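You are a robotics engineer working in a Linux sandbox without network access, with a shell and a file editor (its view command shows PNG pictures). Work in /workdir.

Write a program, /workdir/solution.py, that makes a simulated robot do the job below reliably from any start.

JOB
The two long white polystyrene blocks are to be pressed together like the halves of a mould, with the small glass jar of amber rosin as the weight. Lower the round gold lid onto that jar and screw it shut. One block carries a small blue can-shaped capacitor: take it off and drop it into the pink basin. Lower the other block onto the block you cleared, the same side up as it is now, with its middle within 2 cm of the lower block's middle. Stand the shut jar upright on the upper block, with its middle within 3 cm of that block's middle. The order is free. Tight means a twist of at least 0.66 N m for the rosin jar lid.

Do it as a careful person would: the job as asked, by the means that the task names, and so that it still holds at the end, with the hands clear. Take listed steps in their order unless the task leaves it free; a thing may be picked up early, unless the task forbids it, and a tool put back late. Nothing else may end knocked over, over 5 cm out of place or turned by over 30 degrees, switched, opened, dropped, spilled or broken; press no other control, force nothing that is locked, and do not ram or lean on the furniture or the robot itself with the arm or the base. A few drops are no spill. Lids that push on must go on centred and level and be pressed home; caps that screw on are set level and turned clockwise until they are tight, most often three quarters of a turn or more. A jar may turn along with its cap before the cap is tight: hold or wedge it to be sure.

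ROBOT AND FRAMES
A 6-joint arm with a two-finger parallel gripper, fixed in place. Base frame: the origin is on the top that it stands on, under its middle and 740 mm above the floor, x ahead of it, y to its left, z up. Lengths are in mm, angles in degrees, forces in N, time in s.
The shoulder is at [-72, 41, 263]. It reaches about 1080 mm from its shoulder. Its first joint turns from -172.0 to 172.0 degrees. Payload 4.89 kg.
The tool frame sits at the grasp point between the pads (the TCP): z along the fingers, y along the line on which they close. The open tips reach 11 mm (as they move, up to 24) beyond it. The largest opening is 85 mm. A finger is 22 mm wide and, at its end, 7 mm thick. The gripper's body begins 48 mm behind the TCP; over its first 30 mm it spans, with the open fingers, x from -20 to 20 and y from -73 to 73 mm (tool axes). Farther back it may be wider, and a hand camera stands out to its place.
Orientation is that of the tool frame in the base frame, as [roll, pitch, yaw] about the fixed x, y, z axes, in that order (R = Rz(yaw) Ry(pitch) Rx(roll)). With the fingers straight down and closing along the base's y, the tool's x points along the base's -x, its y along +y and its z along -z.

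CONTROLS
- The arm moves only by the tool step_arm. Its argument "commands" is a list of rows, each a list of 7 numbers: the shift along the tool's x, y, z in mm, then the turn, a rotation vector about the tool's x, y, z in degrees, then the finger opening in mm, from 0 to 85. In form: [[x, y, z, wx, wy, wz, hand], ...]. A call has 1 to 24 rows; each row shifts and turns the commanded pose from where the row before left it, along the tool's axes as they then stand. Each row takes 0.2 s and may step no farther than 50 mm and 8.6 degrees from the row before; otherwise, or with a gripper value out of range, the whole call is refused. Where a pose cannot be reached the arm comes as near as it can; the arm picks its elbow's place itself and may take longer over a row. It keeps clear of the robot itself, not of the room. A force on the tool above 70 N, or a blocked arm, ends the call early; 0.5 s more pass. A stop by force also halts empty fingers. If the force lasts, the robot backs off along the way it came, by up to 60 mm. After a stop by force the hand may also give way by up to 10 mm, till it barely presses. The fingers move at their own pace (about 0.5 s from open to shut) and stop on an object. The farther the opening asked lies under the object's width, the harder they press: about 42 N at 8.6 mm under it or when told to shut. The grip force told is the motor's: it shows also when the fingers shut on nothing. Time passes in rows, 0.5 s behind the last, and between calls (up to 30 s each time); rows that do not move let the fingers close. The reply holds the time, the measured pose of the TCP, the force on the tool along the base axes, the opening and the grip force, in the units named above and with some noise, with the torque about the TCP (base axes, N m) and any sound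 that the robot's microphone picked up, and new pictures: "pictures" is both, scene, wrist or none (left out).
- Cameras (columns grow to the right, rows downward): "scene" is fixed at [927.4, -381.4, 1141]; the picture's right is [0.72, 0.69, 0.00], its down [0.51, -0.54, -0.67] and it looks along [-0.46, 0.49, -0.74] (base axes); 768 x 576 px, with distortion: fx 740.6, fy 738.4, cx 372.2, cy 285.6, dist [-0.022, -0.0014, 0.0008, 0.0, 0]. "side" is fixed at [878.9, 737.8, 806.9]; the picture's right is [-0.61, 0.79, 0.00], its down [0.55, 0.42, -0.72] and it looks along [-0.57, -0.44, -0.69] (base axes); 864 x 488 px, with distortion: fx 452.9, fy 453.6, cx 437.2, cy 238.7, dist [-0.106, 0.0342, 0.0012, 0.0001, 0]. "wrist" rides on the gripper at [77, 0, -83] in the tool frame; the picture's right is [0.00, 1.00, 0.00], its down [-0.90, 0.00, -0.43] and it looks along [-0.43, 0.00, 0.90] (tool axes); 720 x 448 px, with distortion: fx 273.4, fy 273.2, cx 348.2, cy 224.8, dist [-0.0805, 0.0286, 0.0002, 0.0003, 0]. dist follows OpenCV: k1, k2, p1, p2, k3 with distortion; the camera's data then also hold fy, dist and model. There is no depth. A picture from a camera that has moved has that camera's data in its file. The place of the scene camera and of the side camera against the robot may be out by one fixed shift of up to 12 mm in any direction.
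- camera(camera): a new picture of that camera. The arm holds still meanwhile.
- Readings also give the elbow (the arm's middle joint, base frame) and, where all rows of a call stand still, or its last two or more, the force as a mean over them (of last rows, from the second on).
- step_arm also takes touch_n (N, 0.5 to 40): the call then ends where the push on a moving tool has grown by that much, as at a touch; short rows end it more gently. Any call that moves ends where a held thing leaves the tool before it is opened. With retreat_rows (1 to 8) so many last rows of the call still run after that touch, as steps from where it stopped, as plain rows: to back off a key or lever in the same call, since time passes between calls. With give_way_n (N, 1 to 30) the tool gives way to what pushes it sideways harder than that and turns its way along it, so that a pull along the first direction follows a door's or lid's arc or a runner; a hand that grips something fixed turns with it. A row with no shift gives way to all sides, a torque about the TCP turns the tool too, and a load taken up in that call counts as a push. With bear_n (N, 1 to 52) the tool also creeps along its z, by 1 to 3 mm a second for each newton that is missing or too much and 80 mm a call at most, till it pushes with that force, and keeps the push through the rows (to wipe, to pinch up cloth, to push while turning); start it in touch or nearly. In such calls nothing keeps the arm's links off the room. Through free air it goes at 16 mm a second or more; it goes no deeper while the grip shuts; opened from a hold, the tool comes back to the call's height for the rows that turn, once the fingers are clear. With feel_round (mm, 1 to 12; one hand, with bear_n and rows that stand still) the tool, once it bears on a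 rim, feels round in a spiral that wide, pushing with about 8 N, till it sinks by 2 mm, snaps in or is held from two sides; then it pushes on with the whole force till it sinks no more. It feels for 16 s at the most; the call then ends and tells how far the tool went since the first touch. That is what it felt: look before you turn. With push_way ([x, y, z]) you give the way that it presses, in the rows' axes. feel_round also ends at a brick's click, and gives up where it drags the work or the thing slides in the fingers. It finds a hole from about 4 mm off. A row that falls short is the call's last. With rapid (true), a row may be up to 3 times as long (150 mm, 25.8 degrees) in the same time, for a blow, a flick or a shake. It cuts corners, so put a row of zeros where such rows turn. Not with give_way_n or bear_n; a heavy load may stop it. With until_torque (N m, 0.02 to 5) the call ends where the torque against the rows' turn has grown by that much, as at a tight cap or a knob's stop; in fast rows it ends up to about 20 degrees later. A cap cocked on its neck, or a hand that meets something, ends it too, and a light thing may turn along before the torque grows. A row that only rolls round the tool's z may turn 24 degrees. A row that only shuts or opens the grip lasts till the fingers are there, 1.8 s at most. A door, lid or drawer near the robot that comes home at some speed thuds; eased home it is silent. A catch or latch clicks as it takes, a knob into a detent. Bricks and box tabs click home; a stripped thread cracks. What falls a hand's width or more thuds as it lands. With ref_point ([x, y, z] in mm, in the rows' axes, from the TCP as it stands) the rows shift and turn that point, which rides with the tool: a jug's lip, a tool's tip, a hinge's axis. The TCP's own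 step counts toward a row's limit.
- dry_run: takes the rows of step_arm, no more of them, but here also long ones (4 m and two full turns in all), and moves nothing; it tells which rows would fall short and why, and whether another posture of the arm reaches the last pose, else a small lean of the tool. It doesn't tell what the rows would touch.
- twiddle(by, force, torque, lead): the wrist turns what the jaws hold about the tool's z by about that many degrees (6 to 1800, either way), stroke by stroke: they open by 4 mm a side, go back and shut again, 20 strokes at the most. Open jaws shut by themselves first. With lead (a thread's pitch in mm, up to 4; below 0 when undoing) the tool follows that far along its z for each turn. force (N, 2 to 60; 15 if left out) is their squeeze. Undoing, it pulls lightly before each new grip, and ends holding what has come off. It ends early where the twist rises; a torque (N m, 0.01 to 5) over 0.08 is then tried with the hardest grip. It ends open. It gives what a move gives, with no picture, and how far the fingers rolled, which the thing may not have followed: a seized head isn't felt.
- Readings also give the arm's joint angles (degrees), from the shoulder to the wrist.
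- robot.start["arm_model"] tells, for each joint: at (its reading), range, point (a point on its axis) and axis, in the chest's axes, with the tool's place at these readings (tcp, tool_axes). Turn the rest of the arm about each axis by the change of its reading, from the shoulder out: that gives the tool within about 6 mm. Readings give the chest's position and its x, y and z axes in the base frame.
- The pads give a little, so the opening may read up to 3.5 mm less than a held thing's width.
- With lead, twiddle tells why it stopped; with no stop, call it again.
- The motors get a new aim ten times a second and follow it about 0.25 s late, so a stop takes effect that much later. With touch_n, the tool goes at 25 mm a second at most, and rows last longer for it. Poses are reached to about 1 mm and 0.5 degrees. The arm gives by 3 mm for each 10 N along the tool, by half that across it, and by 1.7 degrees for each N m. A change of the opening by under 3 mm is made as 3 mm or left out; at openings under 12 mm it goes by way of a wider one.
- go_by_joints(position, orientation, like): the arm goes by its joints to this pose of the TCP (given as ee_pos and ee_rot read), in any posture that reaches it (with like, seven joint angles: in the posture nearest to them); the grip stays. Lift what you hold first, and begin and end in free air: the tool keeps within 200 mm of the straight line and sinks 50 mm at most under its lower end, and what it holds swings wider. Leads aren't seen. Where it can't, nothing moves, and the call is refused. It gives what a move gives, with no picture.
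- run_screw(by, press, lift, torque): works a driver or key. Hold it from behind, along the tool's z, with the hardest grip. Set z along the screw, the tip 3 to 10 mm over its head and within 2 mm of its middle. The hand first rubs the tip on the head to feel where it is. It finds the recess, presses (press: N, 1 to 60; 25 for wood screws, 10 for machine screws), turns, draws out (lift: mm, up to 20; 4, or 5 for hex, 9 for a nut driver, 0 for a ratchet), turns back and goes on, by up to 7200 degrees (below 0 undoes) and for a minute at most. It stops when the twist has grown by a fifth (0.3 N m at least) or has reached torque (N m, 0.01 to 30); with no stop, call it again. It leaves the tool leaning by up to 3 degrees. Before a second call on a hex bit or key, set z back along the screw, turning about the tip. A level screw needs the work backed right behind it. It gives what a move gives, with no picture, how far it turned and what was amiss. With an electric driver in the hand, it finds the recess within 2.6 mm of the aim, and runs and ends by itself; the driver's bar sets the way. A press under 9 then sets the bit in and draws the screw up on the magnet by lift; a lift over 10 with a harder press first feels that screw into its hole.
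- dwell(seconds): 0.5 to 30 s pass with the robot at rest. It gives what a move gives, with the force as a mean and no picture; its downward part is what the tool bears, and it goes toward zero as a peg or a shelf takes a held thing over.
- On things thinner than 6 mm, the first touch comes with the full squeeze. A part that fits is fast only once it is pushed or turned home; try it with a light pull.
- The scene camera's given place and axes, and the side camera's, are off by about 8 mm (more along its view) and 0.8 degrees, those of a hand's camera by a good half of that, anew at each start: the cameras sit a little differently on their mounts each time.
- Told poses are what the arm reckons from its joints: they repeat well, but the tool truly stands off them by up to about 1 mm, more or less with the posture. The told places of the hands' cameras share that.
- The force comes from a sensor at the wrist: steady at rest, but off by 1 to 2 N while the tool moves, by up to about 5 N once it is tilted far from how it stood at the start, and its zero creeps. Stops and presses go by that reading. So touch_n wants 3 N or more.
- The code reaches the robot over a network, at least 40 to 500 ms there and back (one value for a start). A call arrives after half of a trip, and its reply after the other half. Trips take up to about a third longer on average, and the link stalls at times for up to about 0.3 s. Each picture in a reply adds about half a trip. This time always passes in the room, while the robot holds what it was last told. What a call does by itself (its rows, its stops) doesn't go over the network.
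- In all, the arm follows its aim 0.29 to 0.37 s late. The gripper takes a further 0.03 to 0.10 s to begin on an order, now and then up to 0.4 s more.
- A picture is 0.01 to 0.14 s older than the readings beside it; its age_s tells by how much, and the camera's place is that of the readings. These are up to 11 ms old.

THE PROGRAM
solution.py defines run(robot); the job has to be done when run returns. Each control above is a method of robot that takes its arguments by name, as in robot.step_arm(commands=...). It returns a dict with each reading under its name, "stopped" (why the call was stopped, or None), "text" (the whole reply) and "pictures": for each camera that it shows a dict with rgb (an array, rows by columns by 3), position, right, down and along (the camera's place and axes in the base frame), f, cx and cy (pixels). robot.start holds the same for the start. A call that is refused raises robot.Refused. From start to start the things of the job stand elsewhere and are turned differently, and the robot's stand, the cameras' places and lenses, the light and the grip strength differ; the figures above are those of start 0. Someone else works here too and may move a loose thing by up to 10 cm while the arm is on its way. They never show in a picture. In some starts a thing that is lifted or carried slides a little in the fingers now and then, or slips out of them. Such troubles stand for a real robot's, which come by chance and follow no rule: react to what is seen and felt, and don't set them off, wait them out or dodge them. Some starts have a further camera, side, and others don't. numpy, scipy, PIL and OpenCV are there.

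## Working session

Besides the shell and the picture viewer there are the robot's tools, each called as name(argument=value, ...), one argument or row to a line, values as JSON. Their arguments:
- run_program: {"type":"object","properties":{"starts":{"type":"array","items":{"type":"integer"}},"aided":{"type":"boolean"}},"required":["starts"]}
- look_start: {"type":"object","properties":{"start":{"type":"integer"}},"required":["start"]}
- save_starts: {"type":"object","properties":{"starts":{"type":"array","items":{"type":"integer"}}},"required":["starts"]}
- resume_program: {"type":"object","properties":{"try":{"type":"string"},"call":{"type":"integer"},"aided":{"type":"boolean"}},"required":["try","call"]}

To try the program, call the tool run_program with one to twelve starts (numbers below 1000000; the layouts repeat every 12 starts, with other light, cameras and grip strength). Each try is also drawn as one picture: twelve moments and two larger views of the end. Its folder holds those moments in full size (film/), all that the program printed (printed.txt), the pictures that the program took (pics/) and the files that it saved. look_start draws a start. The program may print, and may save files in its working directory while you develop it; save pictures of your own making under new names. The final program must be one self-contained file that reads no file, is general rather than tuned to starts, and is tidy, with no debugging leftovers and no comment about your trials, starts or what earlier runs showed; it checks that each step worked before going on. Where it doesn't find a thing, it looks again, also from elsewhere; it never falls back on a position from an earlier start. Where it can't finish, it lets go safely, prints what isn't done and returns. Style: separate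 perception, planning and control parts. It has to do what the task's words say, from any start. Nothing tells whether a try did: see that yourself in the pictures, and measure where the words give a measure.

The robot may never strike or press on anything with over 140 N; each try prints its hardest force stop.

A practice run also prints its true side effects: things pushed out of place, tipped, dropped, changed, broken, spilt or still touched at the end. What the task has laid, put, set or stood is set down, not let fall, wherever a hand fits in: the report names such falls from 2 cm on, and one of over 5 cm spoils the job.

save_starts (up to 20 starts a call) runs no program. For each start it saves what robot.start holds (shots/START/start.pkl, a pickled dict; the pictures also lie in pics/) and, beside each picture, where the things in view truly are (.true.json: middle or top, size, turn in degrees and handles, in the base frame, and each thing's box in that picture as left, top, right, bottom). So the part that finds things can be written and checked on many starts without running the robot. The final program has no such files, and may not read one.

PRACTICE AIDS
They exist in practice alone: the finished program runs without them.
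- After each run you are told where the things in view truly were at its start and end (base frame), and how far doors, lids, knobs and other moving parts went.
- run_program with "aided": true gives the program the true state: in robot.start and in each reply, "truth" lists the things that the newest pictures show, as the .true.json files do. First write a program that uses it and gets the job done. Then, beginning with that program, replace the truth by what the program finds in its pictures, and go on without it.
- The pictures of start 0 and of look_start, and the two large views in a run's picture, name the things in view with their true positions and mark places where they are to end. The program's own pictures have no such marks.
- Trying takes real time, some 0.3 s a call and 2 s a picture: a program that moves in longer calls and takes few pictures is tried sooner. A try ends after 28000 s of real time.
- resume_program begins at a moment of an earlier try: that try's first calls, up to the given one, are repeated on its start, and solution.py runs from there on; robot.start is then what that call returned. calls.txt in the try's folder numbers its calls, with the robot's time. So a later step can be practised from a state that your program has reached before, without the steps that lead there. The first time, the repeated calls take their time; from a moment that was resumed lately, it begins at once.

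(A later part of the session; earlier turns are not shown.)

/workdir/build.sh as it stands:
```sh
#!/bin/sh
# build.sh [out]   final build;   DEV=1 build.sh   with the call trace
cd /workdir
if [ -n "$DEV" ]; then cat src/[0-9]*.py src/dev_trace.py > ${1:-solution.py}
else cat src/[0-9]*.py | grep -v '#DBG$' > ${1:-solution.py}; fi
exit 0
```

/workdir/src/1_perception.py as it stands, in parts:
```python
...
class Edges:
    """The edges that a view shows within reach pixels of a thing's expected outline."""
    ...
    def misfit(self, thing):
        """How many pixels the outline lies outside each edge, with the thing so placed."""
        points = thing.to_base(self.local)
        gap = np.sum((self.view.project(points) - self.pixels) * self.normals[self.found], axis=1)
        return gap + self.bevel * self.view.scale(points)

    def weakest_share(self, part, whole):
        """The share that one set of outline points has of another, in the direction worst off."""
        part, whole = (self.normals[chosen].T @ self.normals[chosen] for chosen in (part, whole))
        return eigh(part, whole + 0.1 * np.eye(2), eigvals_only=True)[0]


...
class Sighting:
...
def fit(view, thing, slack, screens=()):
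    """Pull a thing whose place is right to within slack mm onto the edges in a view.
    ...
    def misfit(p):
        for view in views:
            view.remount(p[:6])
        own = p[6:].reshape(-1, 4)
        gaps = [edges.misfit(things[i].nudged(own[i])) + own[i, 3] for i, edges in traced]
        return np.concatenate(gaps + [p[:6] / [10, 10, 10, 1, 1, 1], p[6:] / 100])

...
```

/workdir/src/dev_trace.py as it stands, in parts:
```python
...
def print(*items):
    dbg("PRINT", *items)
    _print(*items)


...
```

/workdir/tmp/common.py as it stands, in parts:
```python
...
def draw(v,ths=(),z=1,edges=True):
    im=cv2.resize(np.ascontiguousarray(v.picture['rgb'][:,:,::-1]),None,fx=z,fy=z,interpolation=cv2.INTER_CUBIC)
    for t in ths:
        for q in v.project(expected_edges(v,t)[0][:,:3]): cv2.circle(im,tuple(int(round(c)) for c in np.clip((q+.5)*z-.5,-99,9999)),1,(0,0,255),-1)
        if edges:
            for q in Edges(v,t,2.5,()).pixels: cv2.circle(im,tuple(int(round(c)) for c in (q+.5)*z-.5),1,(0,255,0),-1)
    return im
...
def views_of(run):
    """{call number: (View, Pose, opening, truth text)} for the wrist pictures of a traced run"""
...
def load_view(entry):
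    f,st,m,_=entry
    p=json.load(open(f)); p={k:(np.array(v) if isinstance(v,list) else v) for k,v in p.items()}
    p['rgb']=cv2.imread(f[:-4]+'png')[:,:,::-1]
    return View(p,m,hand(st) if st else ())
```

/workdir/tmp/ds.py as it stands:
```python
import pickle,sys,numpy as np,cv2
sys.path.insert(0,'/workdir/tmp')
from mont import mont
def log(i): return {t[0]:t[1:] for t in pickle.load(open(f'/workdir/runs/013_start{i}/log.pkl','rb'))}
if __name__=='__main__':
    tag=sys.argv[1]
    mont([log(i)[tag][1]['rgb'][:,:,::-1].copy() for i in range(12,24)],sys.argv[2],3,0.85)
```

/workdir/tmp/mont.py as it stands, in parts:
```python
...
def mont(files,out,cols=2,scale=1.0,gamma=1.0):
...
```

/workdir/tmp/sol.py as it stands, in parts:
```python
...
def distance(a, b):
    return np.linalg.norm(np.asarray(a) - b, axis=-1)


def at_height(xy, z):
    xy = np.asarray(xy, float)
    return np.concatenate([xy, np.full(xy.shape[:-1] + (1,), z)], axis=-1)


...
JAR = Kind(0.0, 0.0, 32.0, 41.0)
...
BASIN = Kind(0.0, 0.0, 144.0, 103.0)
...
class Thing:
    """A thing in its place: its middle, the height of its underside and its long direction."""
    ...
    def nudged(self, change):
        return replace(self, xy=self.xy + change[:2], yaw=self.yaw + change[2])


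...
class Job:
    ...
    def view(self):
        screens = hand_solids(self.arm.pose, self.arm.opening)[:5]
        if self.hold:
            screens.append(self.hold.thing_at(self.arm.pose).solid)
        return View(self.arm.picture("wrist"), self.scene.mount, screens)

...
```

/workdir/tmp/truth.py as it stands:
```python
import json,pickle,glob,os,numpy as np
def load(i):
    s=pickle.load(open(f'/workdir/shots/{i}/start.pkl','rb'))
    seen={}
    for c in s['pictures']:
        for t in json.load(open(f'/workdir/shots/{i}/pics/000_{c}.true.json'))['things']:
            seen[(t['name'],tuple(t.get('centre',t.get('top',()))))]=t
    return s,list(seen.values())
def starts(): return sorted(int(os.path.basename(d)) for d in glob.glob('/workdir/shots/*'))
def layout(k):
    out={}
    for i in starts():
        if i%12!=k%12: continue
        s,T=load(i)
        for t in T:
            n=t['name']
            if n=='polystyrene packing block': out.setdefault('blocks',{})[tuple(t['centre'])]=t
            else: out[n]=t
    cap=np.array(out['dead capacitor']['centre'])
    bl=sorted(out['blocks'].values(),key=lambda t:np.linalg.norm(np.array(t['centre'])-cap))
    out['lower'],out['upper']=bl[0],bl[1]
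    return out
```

```bash
cd /workdir && cat src/4_job.py src/dev_trace.py
```

```text
# ======================================================================================
# The job
# ======================================================================================

LOWER, UPPER, CAPACITOR = "lower block", "upper block", "capacitor"
OVERVIEW_HEIGHT = 340.0
TIGHT_TORQUES = [0.72] * 4 + [0.69] * 5     # stroke by stroke; 0.66 is needed
FULL_PRESS = 67.5           # on the lid; the jar then bears over 0.7 N m before it turns along
TIP_OPENING = 47.0          # sets the fingertips just inside the lid's rim
RESTING_LID = 35.4          # height of the lid's underside when it lies on the jar's neck


class Job:
    """The steps of the job; each looks first, so that it can be taken up again after a setback."""

    def __init__(self, robot):
        self.robot = robot
        self.reach = Reach(robot.start)
        self.arm = Arm(robot, self.reach)
        self.scene = Scene()
        self.things = self.scene.things
        self.planner = Planner(self.scene, self.reach)
        self.kinds = {LOWER: [BLOCK], UPPER: [BLOCK], CAPACITOR: [CAN, LYING_CAN],
                      "jar": [JAR], "lid": [LID], "basin": [BASIN]}
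        self.last_seen = {}         # where to begin the search for a thing that is lost
        self.failed_grasps = []
        self.hold = None
        self.litter = None          # area covered in the basin before the capacitor went in

    # ---- moving and looking ----------------------------------------------------------

    def travel(self, goal):
        """Go up, across and down to a pose in free air."""
        start = self.arm.pose
        waypoints = []
        if distance(start.xy, goal.xy) > 6 or abs(wrap(start.heading - goal.heading)) > 4:
            height = self.planner.travel_height(start, goal, self.arm.opening, self.hold)
            if not self.hold:
                height += 25
            if height > start.z:
                waypoints.append(self.reach.drawn_in(replace(start, z=height), 8))
            if height > goal.z:
                waypoints.append(replace(goal, z=height))
        self.arm.move(*waypoints, goal, step=30.0 if self.hold else 45.0)
        self.check_hold()

    def view(self):
        screens = hand_solids(self.arm.pose, self.arm.opening)[:5]
        if self.hold:
            screens.append(self.hold.thing_at(self.arm.pose).solid)
        return View(self.arm.picture("wrist"), self.scene.mount, screens)

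    def lose(self, name, xy):
        self.things.pop(name, None)
        self.last_seen[name] = xy

    def search_poses(self, name):
        """Where to look for a thing: where it was, where the fixed cameras put it, then all round."""
        if name in self.last_seen:
            pose = self.planner.viewpoint(self.last_seen[name], 280.0)
            yield from (pose, self.reach.rolled_to(pose, 110.0))
        known = [thing.xy for thing in self.scene.blocks()]
        near = known + list(self.last_seen.values())
        cameras = [camera for camera in self.robot.start["pictures"] if camera != "wrist"]
        pictures = [self.arm.picture(camera) for camera in cameras + ["wrist"]]
        places = [lead.xy for lead in leads(pictures, self.kinds[name][0])
                  if all(distance(xy, lead.xy) > 100 for xy in known)
                  and (not near or min(distance(near, lead.xy)) < 600)][:3]
        centre = near[0] if near else np.array(self.robot.start["ee_pos"][:2])
        for xy in places + [centre] + list(centre + circle(270.0, 6)):
            if distance(xy, self.reach.foot) > self.reach.NEAREST + 30:
                yield self.planner.viewpoint(xy, OVERVIEW_HEIGHT)

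    def search(self, name):
        for pose in self.search_poses(name):
            self.travel(pose)
            view = self.view()
            self.scene.follow(view)
            if self.scene.seek([view], name, self.kinds[name], pose.xy, 400):
                return
        raise Setback(f"the {name} is nowhere to be seen")

    def examine(self, name, vantage):
        """See a thing from the pose that vantage gives for it, following it if it was moved.

        A search farther afield is made only with an empty hand.
        """
        for _ in range(5):
            if name not in self.things:
                self.search(name)
            before = self.things[name]
            self.travel(vantage(before))
            view = self.view()
            if name not in self.scene.follow(view):
                if self.hold:
                    raise Setback(f"the {name} is not where it was")
                self.lose(name, before.xy)
            elif (distance(self.things[name].xy, before.xy) < 10
                  and abs(wrap(self.things[name].yaw - before.yaw, 180)) < 8):
                return view
        raise Setback(f"the {name} could not be seen clearly")

    def examine_from_above(self, name, height, heading=None):
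        return self.examine(name, lambda thing: self.planner.viewpoint(
            thing.xy, thing.top + height, heading))

    # ---- taking and setting down -----------------------------------------------------

    def check_hold(self):
        if self.hold and not self.arm.holding:
            name, self.hold = self.hold.name, None
            self.lose(name, self.arm.pose.xy)
            raise Setback(f"the {name} slipped out of the fingers")

    def take(self, name):
        """Look at a thing from just over it, come down round it and grip it."""
        def hover(thing):
            return self.planner.grasp(name, self.failed_grasps)[0].raised(GRIPS[thing.kind].hover)

        self.arm.set_opening(85.0)
        self.examine(name, hover)
        thing = self.things[name]
        pose, opening = self.planner.grasp(name, self.failed_grasps)
        self.arm.order = opening
        self.travel(pose.raised(thing.kind.height - GRIPS[thing.kind].tips + 25))
        self.arm.settle(replace(pose, z=self.arm.pose.z), 1.0)
        if thing.kind is LID:
            blocked = self.reach_round_lid(pose, opening)
        else:
            blocked = self.arm.feel_down(pose)
        if blocked or not self.arm.grip(thing.kind):
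            self.failed_grasps.append(pose)
            self.arm.set_opening(opening)
            raise Setback(f"the fingers did not get round the {name}")
        pose = self.arm.pose
        along = direction(pose.heading)
        centred = replace(thing, xy=pose.xy + along * (along @ (thing.xy - pose.xy)))
        if thing.kind.half_length:
            centred = replace(centred, yaw=pose.heading)
        self.hold = Hold(name, centred, pose, opening)
        del self.things[name]

    def reach_round_lid(self, pose, opening):
        """The lid is so flat that the tips must find the bench; returns whether they were blocked."""
        swing = tip_reach(LID.width) - tip_reach(opening) + GRIPS[LID].tips
        touched = self.arm.feel_down(pose.raised(-swing - 3))
        if self.arm.pose.z > pose.z - swing + 3.5:
            return True
        self.arm.rise(swing if touched else swing + 3)
        return False

    def lower_onto(self, pose, early=22.0, force=5.0):
        """Carry the held thing over pose and lower it until it is borne.

        That may be early by so many mm, since it may have slid down in the fingers.
        """
        self.travel(pose.raised(early + 8))
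        self.arm.settle(pose.raised(early + 8))
        touched = self.arm.feel_down(pose.raised(-4), force)
        self.check_hold()
        if not touched or self.arm.pose.z > pose.z + early:
            raise Setback(f"the {self.hold.name} did not come to rest where it should")

    def let_go(self, z):
        """Open the fingers on a thing that now stands at height z, and lift them clear of it."""
        hold, self.hold = self.hold, None
        self.things[hold.name] = replace(hold.thing_at(self.arm.pose), z=z)
        self.arm.set_opening(hold.opening)
        self.arm.rise(hold.thing.kind.height - GRIPS[hold.thing.kind].tips + 30)

    def set_down(self, xy, z, headings=range(0, 360, 15)):
        self.lower_onto(self.planner.release(self.hold, xy, z, headings))
        self.let_go(z)

    def shift_to_free_spot(self, name, turning):
        self.take(name)
        thing = self.hold.thing
        self.set_down(self.planner.free_spot(name, thing.kind, thing.xy, turning), 0.0)

    def free_hand(self):
        """Put back what is held, or set it down where it is, and lift the hand clear."""
        self.arm.unload()
        if self.hold:
            try:
                self.arm.rest()
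                self.check_hold()
                hold = self.hold
                self.arm.rise(15)
                self.lower_onto(hold.pose)
                self.let_go(hold.thing.z)
            except Setback:
                if self.hold:
                    hold, self.hold = self.hold, None
                    self.arm.feel_down(replace(self.arm.pose, z=hold.pose.z - hold.thing.z - 3))
                    self.arm.set_opening(hold.opening)
                    self.lose(hold.name, self.arm.pose.xy)
        pose = self.arm.pose
        if pose.z < 270:
            self.arm.move(self.reach.drawn_in(replace(pose, z=270.0), 8))

    # ---- the steps -------------------------------------------------------------------

    def survey(self):
        """Find the things, and find from them how the hand camera truly sits."""
        self.arm.set_opening(85.0)
        for name in (LOWER, UPPER):
            if name not in self.things:
                if not self.scene.seek([self.view()], name, [BLOCK], self.arm.pose.xy, 400):
                    self.search(name)
        for _ in range(2):
            view = self.examine_from_above(LOWER, 200.0)
            if self.scene.seek([view], CAPACITOR, [CAN], self.things[LOWER].xy, 135):
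                if self.things[CAPACITOR].z and self.things[LOWER].gap(self.things[CAPACITOR].xy) < 5:
                    break
                del self.things[CAPACITOR]
            self.things[LOWER], self.things[UPPER] = self.things[UPPER], self.things[LOWER]
        else:
            raise Setback("neither block shows the capacitor")

        views = []
        for pose in self.planner.calibration_poses(self.things[LOWER]):
            self.travel(pose)
            views.append(self.view())
            self.scene.follow(views[-1])
        for name in ("jar", "lid"):
            self.scene.seek(views, name, self.kinds[name], self.things[LOWER].xy, 450)
        mount, agreement = calibrate(views, self.scene.others(CAPACITOR, "basin"))
        dbg("mount", np.round(mount, 2), round(agreement, 2), list(self.things))  #DBG
        if agreement < 0.8:
            raise Setback("the views of the things do not agree")
        self.scene.mount = mount
        self.scene.bare = BareMap(self.things[LOWER].xy)
        for view in views:
            self.scene.follow(view)
        for name in ("jar", "lid", "basin"):
            if name not in self.things:
                self.search(name)

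    def look_into_basin(self):
        """The hand camera faces the blocks, away from whatever stands behind the basin."""
        def vantage(basin):
            heading = bearing(self.scene.blocks()[0].xy - basin.xy)
            return self.planner.viewpoint(basin.xy - 25 * direction(heading), 300.0, heading)

        view = self.examine("basin", vantage)
        return basin_contents(view, self.things["basin"])

    def clear_block(self):
        """Take the capacitor off its block and drop it into the basin from low down."""
        if CAPACITOR in self.things or self.litter is None:
            self.litter, spot = self.look_into_basin()
        else:
            litter, spot = self.look_into_basin()
            if litter > self.litter + 200:
                return
        basin, heading = self.things["basin"], self.arm.pose.heading
        self.take(CAPACITOR)
        self.travel(self.hold.pose_for(basin.xy, BASIN.height + 60, heading))
        self.scene.follow(self.view())
        spot = spot + self.things["basin"].xy - basin.xy
        pose = self.hold.pose_for(spot, 18.0, heading)
        self.travel(pose.raised(BASIN.height))
        self.arm.feel_down(pose)
        self.check_hold()
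        self.hold = None
        self.arm.set_opening(CAN.width + 14)
        self.arm.rise(BASIN.height + 40, 40.0)
        self.arm.order = 85.0
        self.last_seen[CAPACITOR] = spot
        litter = self.look_into_basin()[0]
        dbg("litter", self.litter, litter)  #DBG
        if litter < self.litter + 200:
            raise Setback("the capacitor is not to be seen in the basin")

    def has_room(self, name, turning):
        thing = self.things[name]
        return thing.z == 0 and self.planner.slack(name, thing.kind, thing.xy, turning) > -4

    def make_room(self, name, turning):
        """Bring a thing to where the upright hand can work on it, unless it is there already."""
        for _ in range(3):
            self.examine_from_above(name, 170.0)
            if self.has_room(name, turning):
                return
            self.shift_to_free_spot(name, turning)
        raise Setback(f"the {name} has no room round it")

    def seat_lid(self, pose):
        """Lower the held lid to pose on the jar; returns whether it went over the neck."""
        lid_alone = self.arm.weigh()
        self.lower_onto(pose, early=14.0, force=3.5)
        dbg("lid on", np.round(self.arm.pose.point - pose.point, 1))  #DBG
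        if self.arm.pose.z > pose.z + 2:
            self.arm.feel_round()
            dbg("lid on", np.round(self.arm.pose.point - pose.point, 1))  #DBG
        if self.arm.pose.z < pose.z + 2:
            return True
        # The hand also stays high if the lid has slid down in it; seated, the lid lifts the jar.
        borne = self.arm.pose
        self.arm.rise(8)
        return self.arm.weigh() > lid_alone + 0.7 and self.arm.feel_down(borne.raised(-3))

    def put_lid_on(self):
        """Lower the lid onto the jar's neck and run it down to its seat."""
        self.make_room("jar", turning=True)
        if "lid" not in self.things:
            self.search("lid")
        if self.planner.grasp("lid")[0].lean:
            self.shift_to_free_spot("lid", turning=False)
        self.take("lid")
        if abs(self.hold.pose.lean) > 3:
            raise Setback("the lid is out of the upright hand's reach")

        for _ in range(4):
            self.examine("jar", lambda jar: self.reach.rolled_to(
                Pose(jar.xy, 125.0, 0.0), -100.0).camera_over())
            if not self.has_room("jar", turning=True):
                raise Setback("the jar has been moved to where it cannot be shut")
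            jar = self.things["jar"]
            pose = self.hold.pose_for(jar.xy, RESTING_LID, self.arm.pose.heading)
            if self.seat_lid(pose):
                self.hold = None
                self.kinds["jar"] = [SHUT_JAR]
                self.things["jar"] = replace(jar, kind=SHUT_JAR)
                self.arm.run_down()
                dbg("run down", round(wrap(pose.heading - self.arm.pose.heading)), round(self.arm.pose.z - pose.z, 1))  #DBG
                self.arm.set_opening(76.0)
                self.arm.rise(30)
                return
        raise Setback("the lid does not drop over the jar's neck")

    def twist_lid(self, depth, torque):
        """Set the fingertips on the lid for one stroke; see Arm.press_and_twist."""
        def on_lid(jar):
            return self.reach.rolled_to(Pose(jar.xy, jar.top + tip_reach(TIP_OPENING), 0.0), -30.0)

        for _ in range(3):
            self.arm.order = 85.0
            self.examine("jar", lambda jar: on_lid(jar).raised(80))
            if self.has_room("jar", turning=True):
                break
            self.shift_to_free_spot("jar", turning=True)
        pose = on_lid(self.things["jar"])
        self.arm.order = TIP_OPENING
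        self.arm.move(pose.raised(10), step=25.0)
        self.arm.settle(pose.raised(10), 0.8)
        if not self.arm.feel_down(pose.raised(-4)) or self.arm.pose.z > pose.z + 3:
            raise Setback("the lid does not sit level on the jar")
        dbg("top", round(self.arm.pose.z - pose.z, 1))  #DBG
        return self.arm.press_and_twist(depth, torque)

    def tighten(self):
        """Twist the lid under a press just short of the arm's limit, and prove the torque."""
        stretch = distance(self.things["jar"].xy, self.reach.foot) if "jar" in self.things else 0.0
        depth = 0.95 * FULL_PRESS * (0.09 + 0.0006 * stretch)
        for torque in TIGHT_TORQUES:
            tight, press = self.twist_lid(depth, torque)
            if tight:
                return
            if press:
                depth *= np.clip(FULL_PRESS / press, 0.965, 1.4)
        raise Setback("the jar turns along before the lid is tight")

    def stack_offset(self):
        """How far the upper block is from the middle of the lower; infinite if it is not on it."""
        lower, upper = self.things.get(LOWER), self.things.get(UPPER)
        if lower and upper and upper.z == lower.top:
            return distance(lower.xy, upper.xy)
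        return math.inf

    def examine_stack(self):
        """From the side, where the lower block shows even under the upper."""
        def vantage(block):
            across = self.planner.near_side(block)
            return self.planner.viewpoint(block.xy + 115 * direction(across), 355.0, across)

        self.examine(LOWER, vantage)
        if UPPER in self.things and self.things[UPPER].z > 0:
            self.examine(UPPER, vantage)

    def stack_blocks(self):
        """Lower the free block onto the cleared one."""
        def beside(lower):
            """Far enough to one side for the held block not to hide the lower."""
            pose = self.planner.release(self.hold, lower.xy, lower.top, (lower.yaw, lower.yaw + 180))
            pose = replace(pose, xy=pose.xy + 190 * direction(self.planner.near_side(lower)))
            return pose.raised(34)

        self.examine_stack()
        if self.stack_offset() > 10:
            self.take(UPPER)
            self.examine(LOWER, beside)
            lower = self.things[LOWER]
            self.set_down(lower.xy, lower.top, (lower.yaw, lower.yaw + 180))
            self.arm.order = 85.0
            self.examine_stack()
            dbg("stack", self.stack_offset())  #DBG
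        if self.stack_offset() > 10:
            raise Setback("the upper block does not sit on the middle of the lower")

    def weigh_down(self):
        """Stand the shut jar on the middle of the upper block."""
        def on_top(block):
            return self.planner.release(self.hold, block.xy, block.top, (block.yaw + 90, block.yaw - 90))

        self.take("jar")
        self.examine(UPPER, lambda block: on_top(block).raised(60).camera_over())
        self.lower_onto(on_top(self.things[UPPER]))
        self.let_go(self.things[UPPER].top)
        self.arm.order = 85.0
        self.examine("jar", lambda jar: self.planner.viewpoint(
            jar.xy, jar.top + 120, self.arm.pose.heading).camera_over())
        jar, upper = self.things["jar"], self.things[UPPER]
        dbg("end", distance(jar.xy, upper.xy), jar.z, self.stack_offset())  #DBG
        if jar.z != upper.top or distance(jar.xy, upper.xy) > 15:
            raise Setback("the jar does not stand on the middle of the upper block")

    def attempt(self, step, tries=4):
        """Take a step, again after each setback; returns whether it worked."""
        for _ in range(tries):
            try:
                step()
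                return True
            except Setback as setback:
                print(f"{step.__name__}: {setback}")
                try:
                    self.free_hand()
                except Setback as second:
                    print(f"freeing the hand: {second}")
        return False


def run(robot):
    job = Job(robot)
    steps = [(job.survey, "finding the things"),
             (job.clear_block, "dropping the capacitor into the basin"),
             (job.put_lid_on, "putting the lid on the jar"),
             (job.tighten, "screwing the lid tight"),
             (job.stack_blocks, "stacking the blocks"),
             (job.weigh_down, "standing the jar on the blocks")]
    for done, (step, _) in enumerate(steps):
        if not job.attempt(step):
            print("Not done: " + "; ".join(what for _, what in steps[done:]) + ".")
            return
    print("The job is done.")


# ---- development trace (not part of the final program) ----
import inspect as _inspect
import time as _time
_run = run


_FILE = []


def dbg(*items):
    if _FILE:
        _FILE[0].write("#   " + " ".join(map(str, items)) + "\n")
        _FILE[0].flush()


_print = print


def print(*items):
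    dbg("PRINT", *items)
    _print(*items)


class _Traced:
    def __init__(self, robot):
        self._robot, self.start, self.Refused = robot, robot.start, robot.Refused
        self._n = 0
        self._file = open("trace.txt", "w")
        self._cpu = _time.process_time()
        _FILE[:] = [self._file]

    def _note(self, text):
        names = [f.function for f in _inspect.stack(0)[2:] if f.filename.endswith("solution.py")]
        names = [n for n in names if n not in ("send", "picture", "attempt", "run", "<lambda>")]
        cpu = _time.process_time() - self._cpu
        self._n += 1
        self._file.write(f"{self._n:3d} cpu{cpu:4.1f} {'>'.join(names[::-1])}: {text}\n")
        self._file.flush()
        self._cpu = _time.process_time()

    def step_arm(self, commands, **options):
        r = self._robot.step_arm(commands=commands, **options)
        self._note(f"t={r['time_s']} n={len(commands)} {options or ''} p={r['ee_pos']} r={r['ee_rot']} F={r['contact_force']} "
                   f"Tz={r['torque'][2]} o={r['opening']}/{r['grasp_force']} {(r['stopped'] or '')[:50]}"
                   + (" SOUND " + str(r.get('sound') or r.get('sounds') or r.get('heard')) if ('sound' in r['text'] or 'heard' in r['text'] or 'thud' in r['text']) else ""))
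        return r

    def camera(self, camera):
        r = self._robot.camera(camera=camera)
        truth = r.get("truth")
        text = camera
        if truth:
            things = truth["things"] if isinstance(truth, dict) else truth
            text += " " + "; ".join(f"{t['name'][:9]} {t.get('centre')} y{t.get('yaw')} t{t.get('tilt')}" for t in things
                                    if any(k in t['name'] for k in ('jar', 'capac', 'block', 'basin')))
        self._note(text)
        return r


def run(robot):
    _run(_Traced(robot))
```

```bash
cd /workdir && ls runs | tail -20; cat tmp/common.py; cat tmp/tr.py; ls runs/035_start125* 
```

```text
030_start7
031_start10
031_start4
032_start4
033_start4
034_start10
034_start4
034_start7
035_start120
035_start121
035_start122
035_start123
035_start124
035_start125
035_start126
035_start127
035_start128
035_start129
035_start130
035_start131
import sys,pickle,time,os
os.system('/workdir/build.sh /workdir/tmp/sol.py')
sys.path.insert(0,'/workdir/tmp')
from sol import *
import sol
from truth import load
from ds import log,mont
TR=pickle.load(open('/workdir/tmp/truth.pkl','rb'))
np.set_printoptions(precision=1,sign="+",floatmode="fixed",suppress=True,linewidth=170)
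def hand(st):
    R=Rotation.from_euler('xyz',st['ee_rot'],degrees=True).as_matrix(); w=st['opening']/2; t=11
    B=[((0,0,-63),(20,73,15))]+[b for s in(-1,1) for b in (((0,s*(w+4),t-19),(11,4,19)),((0,s*(w+12),t-50),(14,14,12)))]
    return [Solid(R@np.array(c)+st['ee_pos'],R,np.array(h,float)) for c,h in B]
def wview(entry,mount=np.zeros(6)):
    st,p,T=entry; return View(p,mount,hand(st))
def things(i):
    T=TR[i%12]; y=T['yaw']+90
    return dict(lower=Thing(BLOCK,T['lower'],0,y),upper=Thing(BLOCK,T['upper'],0,y),jar=Thing(JAR,T['jar']),lid=Thing(LID,T['lid']),can=Thing(CAN,T['cap'],90),basin=Thing(BASIN,T['basin']))
def draw(v,ths=(),z=1,edges=True):
    im=cv2.resize(np.ascontiguousarray(v.picture['rgb'][:,:,::-1]),None,fx=z,fy=z,interpolation=cv2.INTER_CUBIC)
    for t in ths:
        for q in v.project(expected_edges(v,t)[0][:,:3]): cv2.circle(im,tuple(int(round(c)) for c in np.clip((q+.5)*z-.5,-99,9999)),1,(0,0,255),-1)
        if edges:
            for q in Edges(v,t,2.5,()).pixels: cv2.circle(im,tuple(int(round(c)) for c in (q+.5)*z-.5),1,(0,255,0),-1)
    return im
import json,glob,re
def mount_of(run):
    for l in open(f'/workdir/runs/{run}/trace.txt'):
        if l.startswith('#') and 'mount' in l: m=np.array([float(x) for x in l.split('[')[1].split(']')[0].split()])
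    return m
def views_of(run):
    """{call number: (View, Pose, opening, truth text)} for the wrist pictures of a traced run"""
    files=sorted(glob.glob(f'/workdir/runs/{run}/pics/*_wrist.json'),key=lambda f:int(f.split('/')[-1].split('_')[0]))[1:]
    out={}; k=0; st=None; m=np.zeros(6)
    for l in open(f'/workdir/runs/{run}/trace.txt'):
        if l.startswith('#'):
            if 'mount' in l: m=np.array([float(x) for x in l.split('[')[1].split(']')[0].split()])
            continue
        g=re.search(r'p=(\[.*?\]) r=(\[.*?\]).* o=([\d.]+)',l)
        if g: st=dict(ee_pos=eval(g[1]),ee_rot=eval(g[2]),opening=float(g[3]))
        elif ': wrist' in l:
            if k<len(files): out[int(l.split()[0])]=(files[k],st,m,l.split(': ',1)[1].strip())
            k+=1
    return out
def load_view(entry):
    f,st,m,_=entry
    p=json.load(open(f)); p={k:(np.array(v) if isinstance(v,list) else v) for k,v in p.items()}
    p['rgb']=cv2.imread(f[:-4]+'png')[:,:,::-1]
    return View(p,m,hand(st) if st else ())
"""compact trace: tr.py run [from [to]]"""
import sys,re,glob
d=glob.glob(f'/workdir/runs/{sys.argv[1]}*')[0]
a=int(sys.argv[2]) if len(sys.argv)>2 else 1; b=int(sys.argv[3]) if len(sys.argv)>3 else 9999
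last={}; n=0
for l in open(d+'/trace.txt'):
    if l.startswith('#'):
        if a<=n<=b: print(l.rstrip()[:200])
        continue
    n=int(l.split()[0]); head,rest=l.rstrip().split(': ',1)
    names=head.split()[-1].split('>')
    if rest.startswith(('wrist','scene','side')):
        cam=rest.split()[0]; items=rest[len(cam)+1:].split('; '); ch=[]
        for it in items:
            if it and it not in last: ch.append(it.replace('.0','').replace('polystyre','B').replace('dead capa','C').replace('rosin jar','J').replace('scrap bas','S')); last[it]=1
        rest=cam+' '+'; '.join(ch)
    else:
        rest=re.sub(r"stopped in row (\d+): the ",r"STOP\1 ",rest).replace(', ',',').replace("'",'')[:175]
    if a<=n<=b: print(n,'>'.join(names[1:][-3:]),rest)
calls.txt
film
film.png
pics
printed.txt
solution.py
trace.txt
```

```bash
cd /workdir && python tmp/tr.py 035_start125 20 60 | cut -c1-260
```

```text
20 search>search_poses side 
21 search>search_poses wrist 
22 search>travel>move t=38.2 n=13  p=[388.3,-293.5,340.9] r=[-180.0,0.2,120.3] F=[0.1,0.1,0.1] Tz=0.01 o=85.1/0.0
23 search>view wrist 
24 examine>travel>move t=41.5 n=9  p=[392.7,-313.6,300.4] r=[-179.8,0.1,48.7] F=[0.2,0.3,0.7] Tz=0.02 o=85.1/0.0
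25 look_into_basin>examine>view wrist 
26 examine>travel>move t=46.1 n=15  p=[667.6,1.7,192.0] r=[-179.9,-0.1,165.0] F=[-0.2,-0.6,0.3] Tz=0.03 o=85.1/0.1
27 take>examine>view wrist 
28 take>travel>move t=47.8 n=1  p=[669.6,0.1,175.0] r=[-179.9,-0.1,165.0] F=[0.0,0.5,0.2] Tz=0.03 o=55.3/0.0
29 take>feel_down t=51.8 n=15 {touch_n: 4.0} p=[669.9,-0.0,122.1] r=[179.7,0.4,165.0] F=[0.2,0.1,0.7] Tz=-0.01 o=55.3/0.0
30 grip>set_opening>rest t=54.1 n=3  p=[669.9,-0.0,122.2] r=[179.7,0.4,165.0] F=[0.1,-0.3,0.6] Tz=-0.02 o=24.8/32.5
31 travel>move t=58.8 n=18  p=[409.6,-296.5,195.3] r=[-179.9,0.6,48.8] F=[0.4,0.2,0.0] Tz=-0.01 o=24.8/32.3
32 view wrist C [409, -296, 181] y64 t0; B [670, 0, 45] y180 t0
33 travel>move t=60.5 n=2  p=[375.6,-284.6,153.5] r=[-179.9,0.5,48.9] F=[0.1,0.2,0.1] Tz=-0.01 o=24.8/32.9
34 feel_down t=66.3 n=24 {touch_n: 4.0} p=[375.2,-285.2,51.0] r=[179.9,-0.1,48.4] F=[-0.3,0.4,0.6] Tz=0.01 o=24.8/31.8
35 feel_down t=67.5 n=1 {touch_n: 4.0} p=[375.2,-285.1,49.2] r=[179.9,0.0,48.4] F=[0.0,-0.3,0.3] Tz=0.0 o=24.8/33.0
36 set_opening>rest t=69.1 n=3  p=[375.2,-285.1,49.1] r=[179.9,0.0,48.4] F=[-0.2,0.2,0.7] Tz=0.01 o=39.6/0.1
37 rise>move t=70.8 n=4  p=[375.3,-285.6,193.1] r=[179.8,0.0,48.4] F=[0.3,0.2,-0.6] Tz=-0.01 o=39.6/0.0
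38 examine>travel>move t=72.3 n=3  p=[393.4,-313.3,299.6] r=[-180.0,-0.1,48.9] F=[-0.2,0.1,-0.1] Tz=-0.02 o=85.1/0.0
39 look_into_basin>examine>view wrist C [375, -285, 22] y62 t0
#   litter 3652.0 3976.0
40 examine>travel>move t=77.9 n=16  p=[784.5,91.3,209.4] r=[179.8,-0.3,176.6] F=[-0.1,-0.2,0.0] Tz=0.0 o=85.1/0.0
41 examine_from_above>examine>view wrist 
42 examine>travel>move t=81.6 n=6  p=[919.9,-47.2,114.9] r=[-179.9,0.3,165.3] F=[-0.3,0.3,0.3] Tz=0.0 o=85.1/0.0
43 take>examine>view wrist 
44 take>travel>move t=83.4 n=2  p=[918.6,-49.6,53.2] r=[-179.9,-0.4,164.8] F=[0.1,-0.2,0.3] Tz=0.01 o=68.4/0.1
45 take>reach_round_lid>feel_down t=87.1 n=13 {touch_n: 4.0} p=[918.4,-50.6,16.7] r=[-179.9,0.3,164.8] F=[0.3,-0.1,1.7] Tz=0.03 o=68.4/0.2 STOP13 force on the tool changed b
46 reach_round_lid>rise>move t=88.2 n=1  p=[918.2,-50.5,19.6] r=[-179.9,0.4,164.8] F=[0.3,-0.1,0.2] Tz=0.0 o=68.4/0.0
47 grip>set_opening>rest t=90.1 n=3  p=[918.2,-50.5,19.7] r=[-179.9,0.4,164.8] F=[0.0,0.0,0.5] Tz=0.0 o=56.9/32.2
48 examine>travel>move t=94.5 n=17  p=[774.9,167.8,125.6] r=[179.6,-0.1,-82.9] F=[0.3,-0.3,0.1] Tz=0.0 o=56.9/32.0
49 examine>view wrist J [775, 170, 110] y-67 t1
#   PRINT put_lid_on: the jar is not where it was
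50 rest t=96.5 n=3  p=[775.1,167.9,125.7] r=[179.6,0.0,-83.0] F=[0.4,0.0,0.0] Tz=0.0 o=56.9/32.3
51 rise>move t=97.6 n=1  p=[774.9,168.0,140.7] r=[-179.9,0.2,-83.0] F=[0.1,0.2,0.0] Tz=-0.02 o=56.9/33.1
52 lower_onto>travel>move t=101.9 n=17  p=[918.5,-50.9,49.8] r=[179.9,0.5,165.0] F=[0.3,-0.3,0.1] Tz=0.01 o=56.9/32.2
53 lower_onto>settle>move t=103.0 n=1  p=[918.0,-50.0,49.9] r=[179.9,0.5,164.5] F=[0.2,-0.1,0.7] Tz=0.02 o=56.9/32.5
54 lower_onto>settle>move t=104.1 n=1  p=[918.5,-50.4,49.2] r=[-179.8,0.2,165.0] F=[0.0,-0.2,0.0] Tz=0.0 o=56.9/32.8
55 lower_onto>settle>move t=105.2 n=1  p=[917.4,-50.6,50.0] r=[-179.9,0.3,164.9] F=[0.1,0.2,0.0] Tz=-0.01 o=56.9/32.7
56 lower_onto>feel_down t=108.5 n=12 {touch_n: 5.0} p=[919.6,-50.1,20.0] r=[179.8,0.6,164.5] F=[0.2,0.2,1.5] Tz=0.01 o=56.9/31.5 STOP12 force on the tool changed b
57 let_go>set_opening>rest t=110.2 n=3  p=[919.6,-50.1,20.0] r=[179.8,0.6,164.5] F=[0.3,0.2,0.6] Tz=0.01 o=68.0/0.0
58 let_go>rise>move t=111.5 n=2  p=[919.3,-50.5,58.7] r=[179.8,0.6,164.5] F=[-0.2,0.4,-0.6] Tz=0.0 o=68.0/0.0
59 move t=113.7 n=6  p=[918.6,-49.1,269.5] r=[-179.9,0.9,164.5] F=[0.2,-0.3,0.3] Tz=-0.03 o=68.0/0.1
60 examine>travel>move t=115.6 n=5  p=[784.3,92.3,211.8] r=[-179.8,0.1,176.9] F=[0.3,0.0,0.4] Tz=-0.01 o=68.0/0.0
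```

```bash
cd /workdir/tmp && cat > d125.py <<'E'
from common import *
V=views_of('035_start125')
print(list(V))
ims=[]
for c in [41,49,61,69]:
    if c not in V: continue
    v=load_view(V[c])
    jar=Thing(JAR,np.array([786.,93.]))
    s=fit(v,jar,8)
    print(c,s, V[c][3])
    ims.append(draw(v,[s.thing],1))
mont(ims,'/workdir/tmp/m.png',2)
E
python d125.py
```

```text
[1, 2, 4, 6, 8, 10, 12, 14, 16, 18, 21, 23, 25, 27, 32, 39, 41, 43, 49, 61, 64, 70, 80, 83, 89, 101, 104, 111]
41 Sighting(thing=Thing(kind=Kind(half_length=0.0, half_width=0.0, radius=32.0, height=41.0), xy=array([+784.4,  +92.8]), z=0.0, yaw=np.float64(0.001577390999464431)), in_sight=np.float64(0.9962127214177219), support=np.float64(1.0)) wrist rosin jar [786.0, 93.0, 21.0] y1.0 t0; dead capa [375.0, -285.0, 22.0] y62.0 t0; scrap bas [410.0, -295.0, 52.0] y180.0 t0; polystyre [460.0, 4.0, 45.0] y-180.0 t0; polystyre [670.0, 0.0, 45.0] y180.0 t0; rosin jar [920.0, -50.0, 5.0] y-180.0 t0
49 Sighting(thing=Thing(kind=Kind(half_length=0.0, half_width=0.0, radius=32.0, height=41.0), xy=array([+784.8,  +93.8]), z=0.0, yaw=np.float64(-0.000458970749600729)), in_sight=np.float64(0.9966756593604744), support=np.float64(0.0)) wrist rosin jar [786.0, 93.0, 21.0] y1.0 t0; dead capa [375.0, -285.0, 22.0] y62.0 t0; scrap bas [410.0, -295.0, 52.0] y180.0 t0; polystyre [460.0, 4.0, 45.0] y-180.0 t0; polystyre [670.0, 0.0, 45.0] y180.0 t0; rosin jar [775.0, 170.0, 110.0] y-67.0 t1
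61 Sighting(thing=Thing(kind=Kind(half_length=0.0, half_width=0.0, radius=32.0, height=41.0), xy=array([+784.2,  +92.7]), z=0.0, yaw=np.float64(0.0006961229252866735)), in_sight=np.float64(0.9963476601159147), support=np.float64(1.0)) wrist rosin jar [786.0, 93.0, 21.0] y1.0 t0; dead capa [375.0, -285.0, 22.0] y62.0 t0; scrap bas [410.0, -295.0, 52.0] y180.0 t0; polystyre [460.0, 4.0, 45.0] y-180.0 t0; polystyre [670.0, 0.0, 45.0] y180.0 t0; rosin jar [921.0, -51.0, 5.0] y-180.0 t0
```

View /workdir/tmp/m.png

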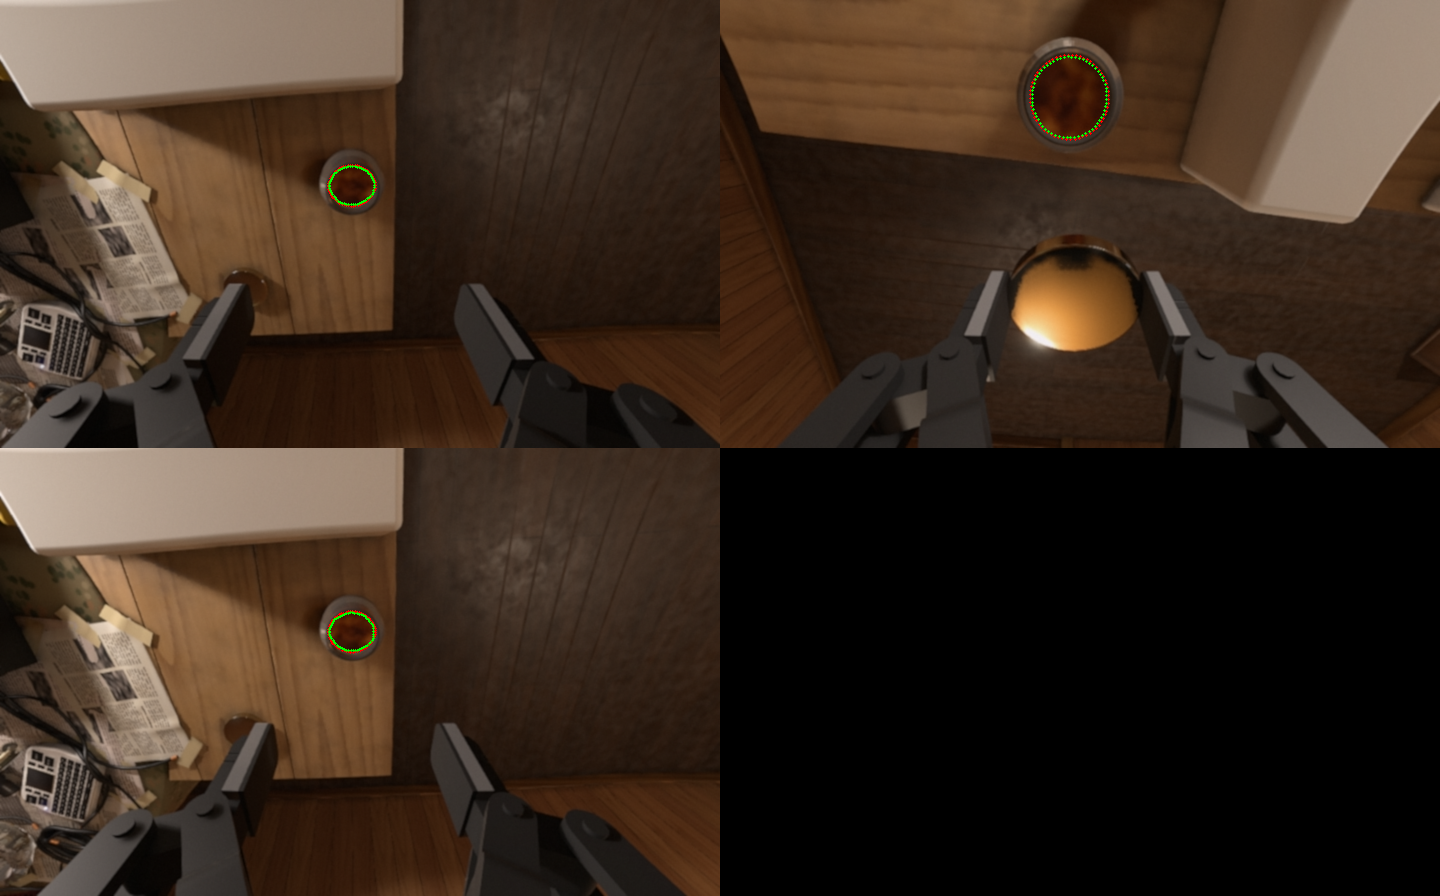

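```bash
cd /workdir/tmp && cat > doff.py <<'E'
from common import *
import sys
def fit2(view, thing, slack, screens=()):
    scale = float(view.scale(at_height(thing.xy, thing.top)))
    if scale > 5 or distance(thing.xy, view.origin[:2]) > 1.4 * (view.origin[2] - thing.top): return None
    wide = max(3.0, slack * scale)
    weights = [0.05, 0.05, 0.05 if thing.kind.half_length else 10.0, 1.0]
    leeway = 1.0 + scale * (3.0 if thing.kind is BASIN else 0.4)
    for reach in (wide, max(3.0, wide / 2), leeway + 2.5, leeway + 2.0):
        edges = Edges(view, thing, reach, screens)
        in_sight = edges.weakest_share(edges.in_sight, slice(None))
        if edges.found.sum() < 14: return None
        solved = least_squares(lambda p: np.append(edges.misfit(thing.nudged(p)) + p[3], p * weights),
            np.zeros(4), bounds=(-slack, slack), loss="cauchy", f_scale=reach / 4, max_nfev=20)
        thing = thing.nudged(solved.x)
    return thing,scale,solved.x[3],leeway,in_sight,np.std(solved.fun[:-4])
for s in range(120,132):
    run=f'035_start{s}'
    V=views_of(run)
    lines={int(l.split()[0]):l for l in open(f'/workdir/runs/{run}/trace.txt') if not l.startswith('#')}
    for c,e in V.items():
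        if 'put_lid_on' not in lines[c]: continue
        m=re.findall(r'rosin jar \[([-\d.]+), ([-\d.]+), 2[01].0\]',e[3])
        v=load_view(e)
        xy=np.array(m[0],float) if m else last
        last=xy
        r=fit2(v,Thing(JAR,xy),8)
        if r and r[4]>0.6: print(s,c,'scale %.2f off %.2f px (%.2f mm) leeway %.2f sd %.2f'%(r[1],r[2],r[2]/r[1],r[3],r[5]),r[0].xy-xy)
E
python doff.py
```

```text
120 54 scale 1.03 off -0.81 px (-0.79 mm) leeway 1.41 sd 0.21 [+0.5 +1.1]
120 56 scale 1.45 off -0.70 px (-0.48 mm) leeway 1.58 sd 0.28 [+0.3 +1.0]
120 68 scale 1.03 off -0.68 px (-0.66 mm) leeway 1.41 sd 0.25 [+1.3 +1.2]
120 77 scale 1.76 off -1.09 px (-0.62 mm) leeway 1.70 sd 0.17 [+0.5 +2.3]
121 41 scale 1.06 off -0.52 px (-0.50 mm) leeway 1.42 sd 0.32 [+1.7 -1.9]
121 43 scale 1.51 off -0.48 px (-0.32 mm) leeway 1.60 sd 0.55 [+1.6 -1.6]
121 53 scale 1.05 off -0.78 px (-0.74 mm) leeway 1.42 sd 0.29 [+1.8 -2.0]
121 70 scale 1.96 off -0.74 px (-0.38 mm) leeway 1.78 sd 0.43 [+1.1 -1.4]
121 76 scale 1.84 off -1.31 px (-0.71 mm) leeway 1.73 sd 0.24 [+1.1 -1.2]
122 46 scale 0.98 off -0.88 px (-0.90 mm) leeway 1.39 sd 0.52 [-2.3 -0.7]
122 48 scale 1.53 off -0.51 px (-0.33 mm) leeway 1.61 sd 0.36 [-2.3 -0.6]
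122 60 scale 1.04 off -0.70 px (-0.67 mm) leeway 1.42 sd 0.48 [-3.1 -0.6]
122 75 scale 1.92 off -0.42 px (-0.22 mm) leeway 1.77 sd 0.45 [-3.0 -0.5]
122 82 scale 1.81 off -1.27 px (-0.70 mm) leeway 1.73 sd 0.28 [-2.4 +0.1]
123 39 scale 1.03 off -0.84 px (-0.82 mm) leeway 1.41 sd 0.35 [+2.1 -0.3]
123 47 scale 1.75 off -1.39 px (-0.80 mm) leeway 1.70 sd 0.31 [+1.3 +0.7]
124 44 scale 1.02 off -0.82 px (-0.80 mm) leeway 1.41 sd 0.33 [+0.0 -1.8]
124 46 scale 1.90 off -0.48 px (-0.25 mm) leeway 1.76 sd 0.44 [+0.2 -0.8]
124 52 scale 1.75 off -1.22 px (-0.70 mm) leeway 1.70 sd 0.20 [-0.9 -0.7]
125 41 scale 1.07 off -1.07 px (-1.00 mm) leeway 1.43 sd 0.24 [-1.6 -0.2]
125 49 scale 1.87 off -1.79 px (-0.96 mm) leeway 1.75 sd 0.22 [-1.2 +0.8]
125 61 scale 1.06 off -1.16 px (-1.09 mm) leeway 1.42 sd 0.29 [-1.8 -0.3]
125 70 scale 1.88 off -1.82 px (-0.97 mm) leeway 1.75 sd 0.21 [-1.0 +0.5]
125 80 scale 1.07 off -1.13 px (-1.06 mm) leeway 1.43 sd 0.28 [-1.5 -0.0]
125 89 scale 1.86 off -1.78 px (-0.96 mm) leeway 1.74 sd 0.22 [-1.2 +0.5]
125 101 scale 1.06 off -1.15 px (-1.08 mm) leeway 1.43 sd 0.29 [-1.6 -0.4]
125 111 scale 1.89 off -1.83 px (-0.96 mm) leeway 1.76 sd 0.22 [-1.2 +0.6]
126 46 scale 1.04 off -0.70 px (-0.67 mm) leeway 1.42 sd 0.36 [-0.4 +1.3]
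126 57 scale 1.05 off -0.65 px (-0.62 mm) leeway 1.42 sd 0.34 [-0.5 +0.9]
126 59 scale 0.97 off -0.74 px (-0.76 mm) leeway 1.39 sd 0.28 [-0.6 +1.3]
126 68 scale 1.82 off -1.33 px (-0.73 mm) leeway 1.73 sd 0.25 [-1.2 +1.6]
127 51 scale 1.01 off -0.82 px (-0.81 mm) leeway 1.40 sd 0.49 [-1.4 -0.9]
127 53 scale 1.50 off -0.86 px (-0.57 mm) leeway 1.60 sd 0.34 [-0.9 -0.8]
127 65 scale 1.04 off -0.84 px (-0.81 mm) leeway 1.42 sd 0.35 [-1.4 -1.1]
127 84 scale 1.05 off -0.84 px (-0.80 mm) leeway 1.42 sd 0.41 [-1.3 -1.3]
127 103 scale 1.05 off -0.80 px (-0.76 mm) leeway 1.42 sd 0.41 [-1.1 -1.3]
127 119 scale 1.04 off -0.82 px (-0.78 mm) leeway 1.42 sd 0.44 [-1.2 -1.0]
128 41 scale 1.06 off -0.87 px (-0.82 mm) leeway 1.42 sd 0.40 [+1.0 -2.0]
128 43 scale 1.53 off -1.19 px (-0.78 mm) leeway 1.61 sd 0.32 [+0.8 -0.9]
128 55 scale 1.06 off -0.98 px (-0.93 mm) leeway 1.42 sd 0.51 [-0.1 -1.8]
128 64 scale 1.85 off -1.65 px (-0.89 mm) leeway 1.74 sd 0.24 [-0.1 -1.1]
129 39 scale 1.04 off -0.62 px (-0.60 mm) leeway 1.42 sd 0.30 [-0.5 -1.1]
129 41 scale 1.91 off -0.40 px (-0.21 mm) leeway 1.77 sd 0.32 [-0.5 -1.0]
129 47 scale 1.77 off -1.16 px (-0.66 mm) leeway 1.71 sd 0.31 [-0.3 -0.6]
130 47 scale 1.03 off -0.87 px (-0.85 mm) leeway 1.41 sd 0.33 [+0.1 -1.5]
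130 49 scale 1.47 off -0.69 px (-0.47 mm) leeway 1.59 sd 0.45 [-0.1 -1.0]
130 62 scale 1.03 off -0.91 px (-0.88 mm) leeway 1.41 sd 0.37 [+0.4 -1.0]
130 71 scale 1.78 off -1.30 px (-0.73 mm) leeway 1.71 sd 0.39 [-0.4 -0.5]
131 39 scale 1.04 off -0.57 px (-0.55 mm) leeway 1.42 sd 0.48 [+1.2 +0.3]
131 41 scale 1.47 off -0.56 px (-0.38 mm) leeway 1.59 sd 0.60 [+1.1 +0.2]
131 53 scale 1.04 off -0.59 px (-0.57 mm) leeway 1.42 sd 0.46 [+1.2 +0.4]
131 62 scale 1.82 off -1.20 px (-0.66 mm) leeway 1.73 sd 0.21 [+1.4 +0.8]
```

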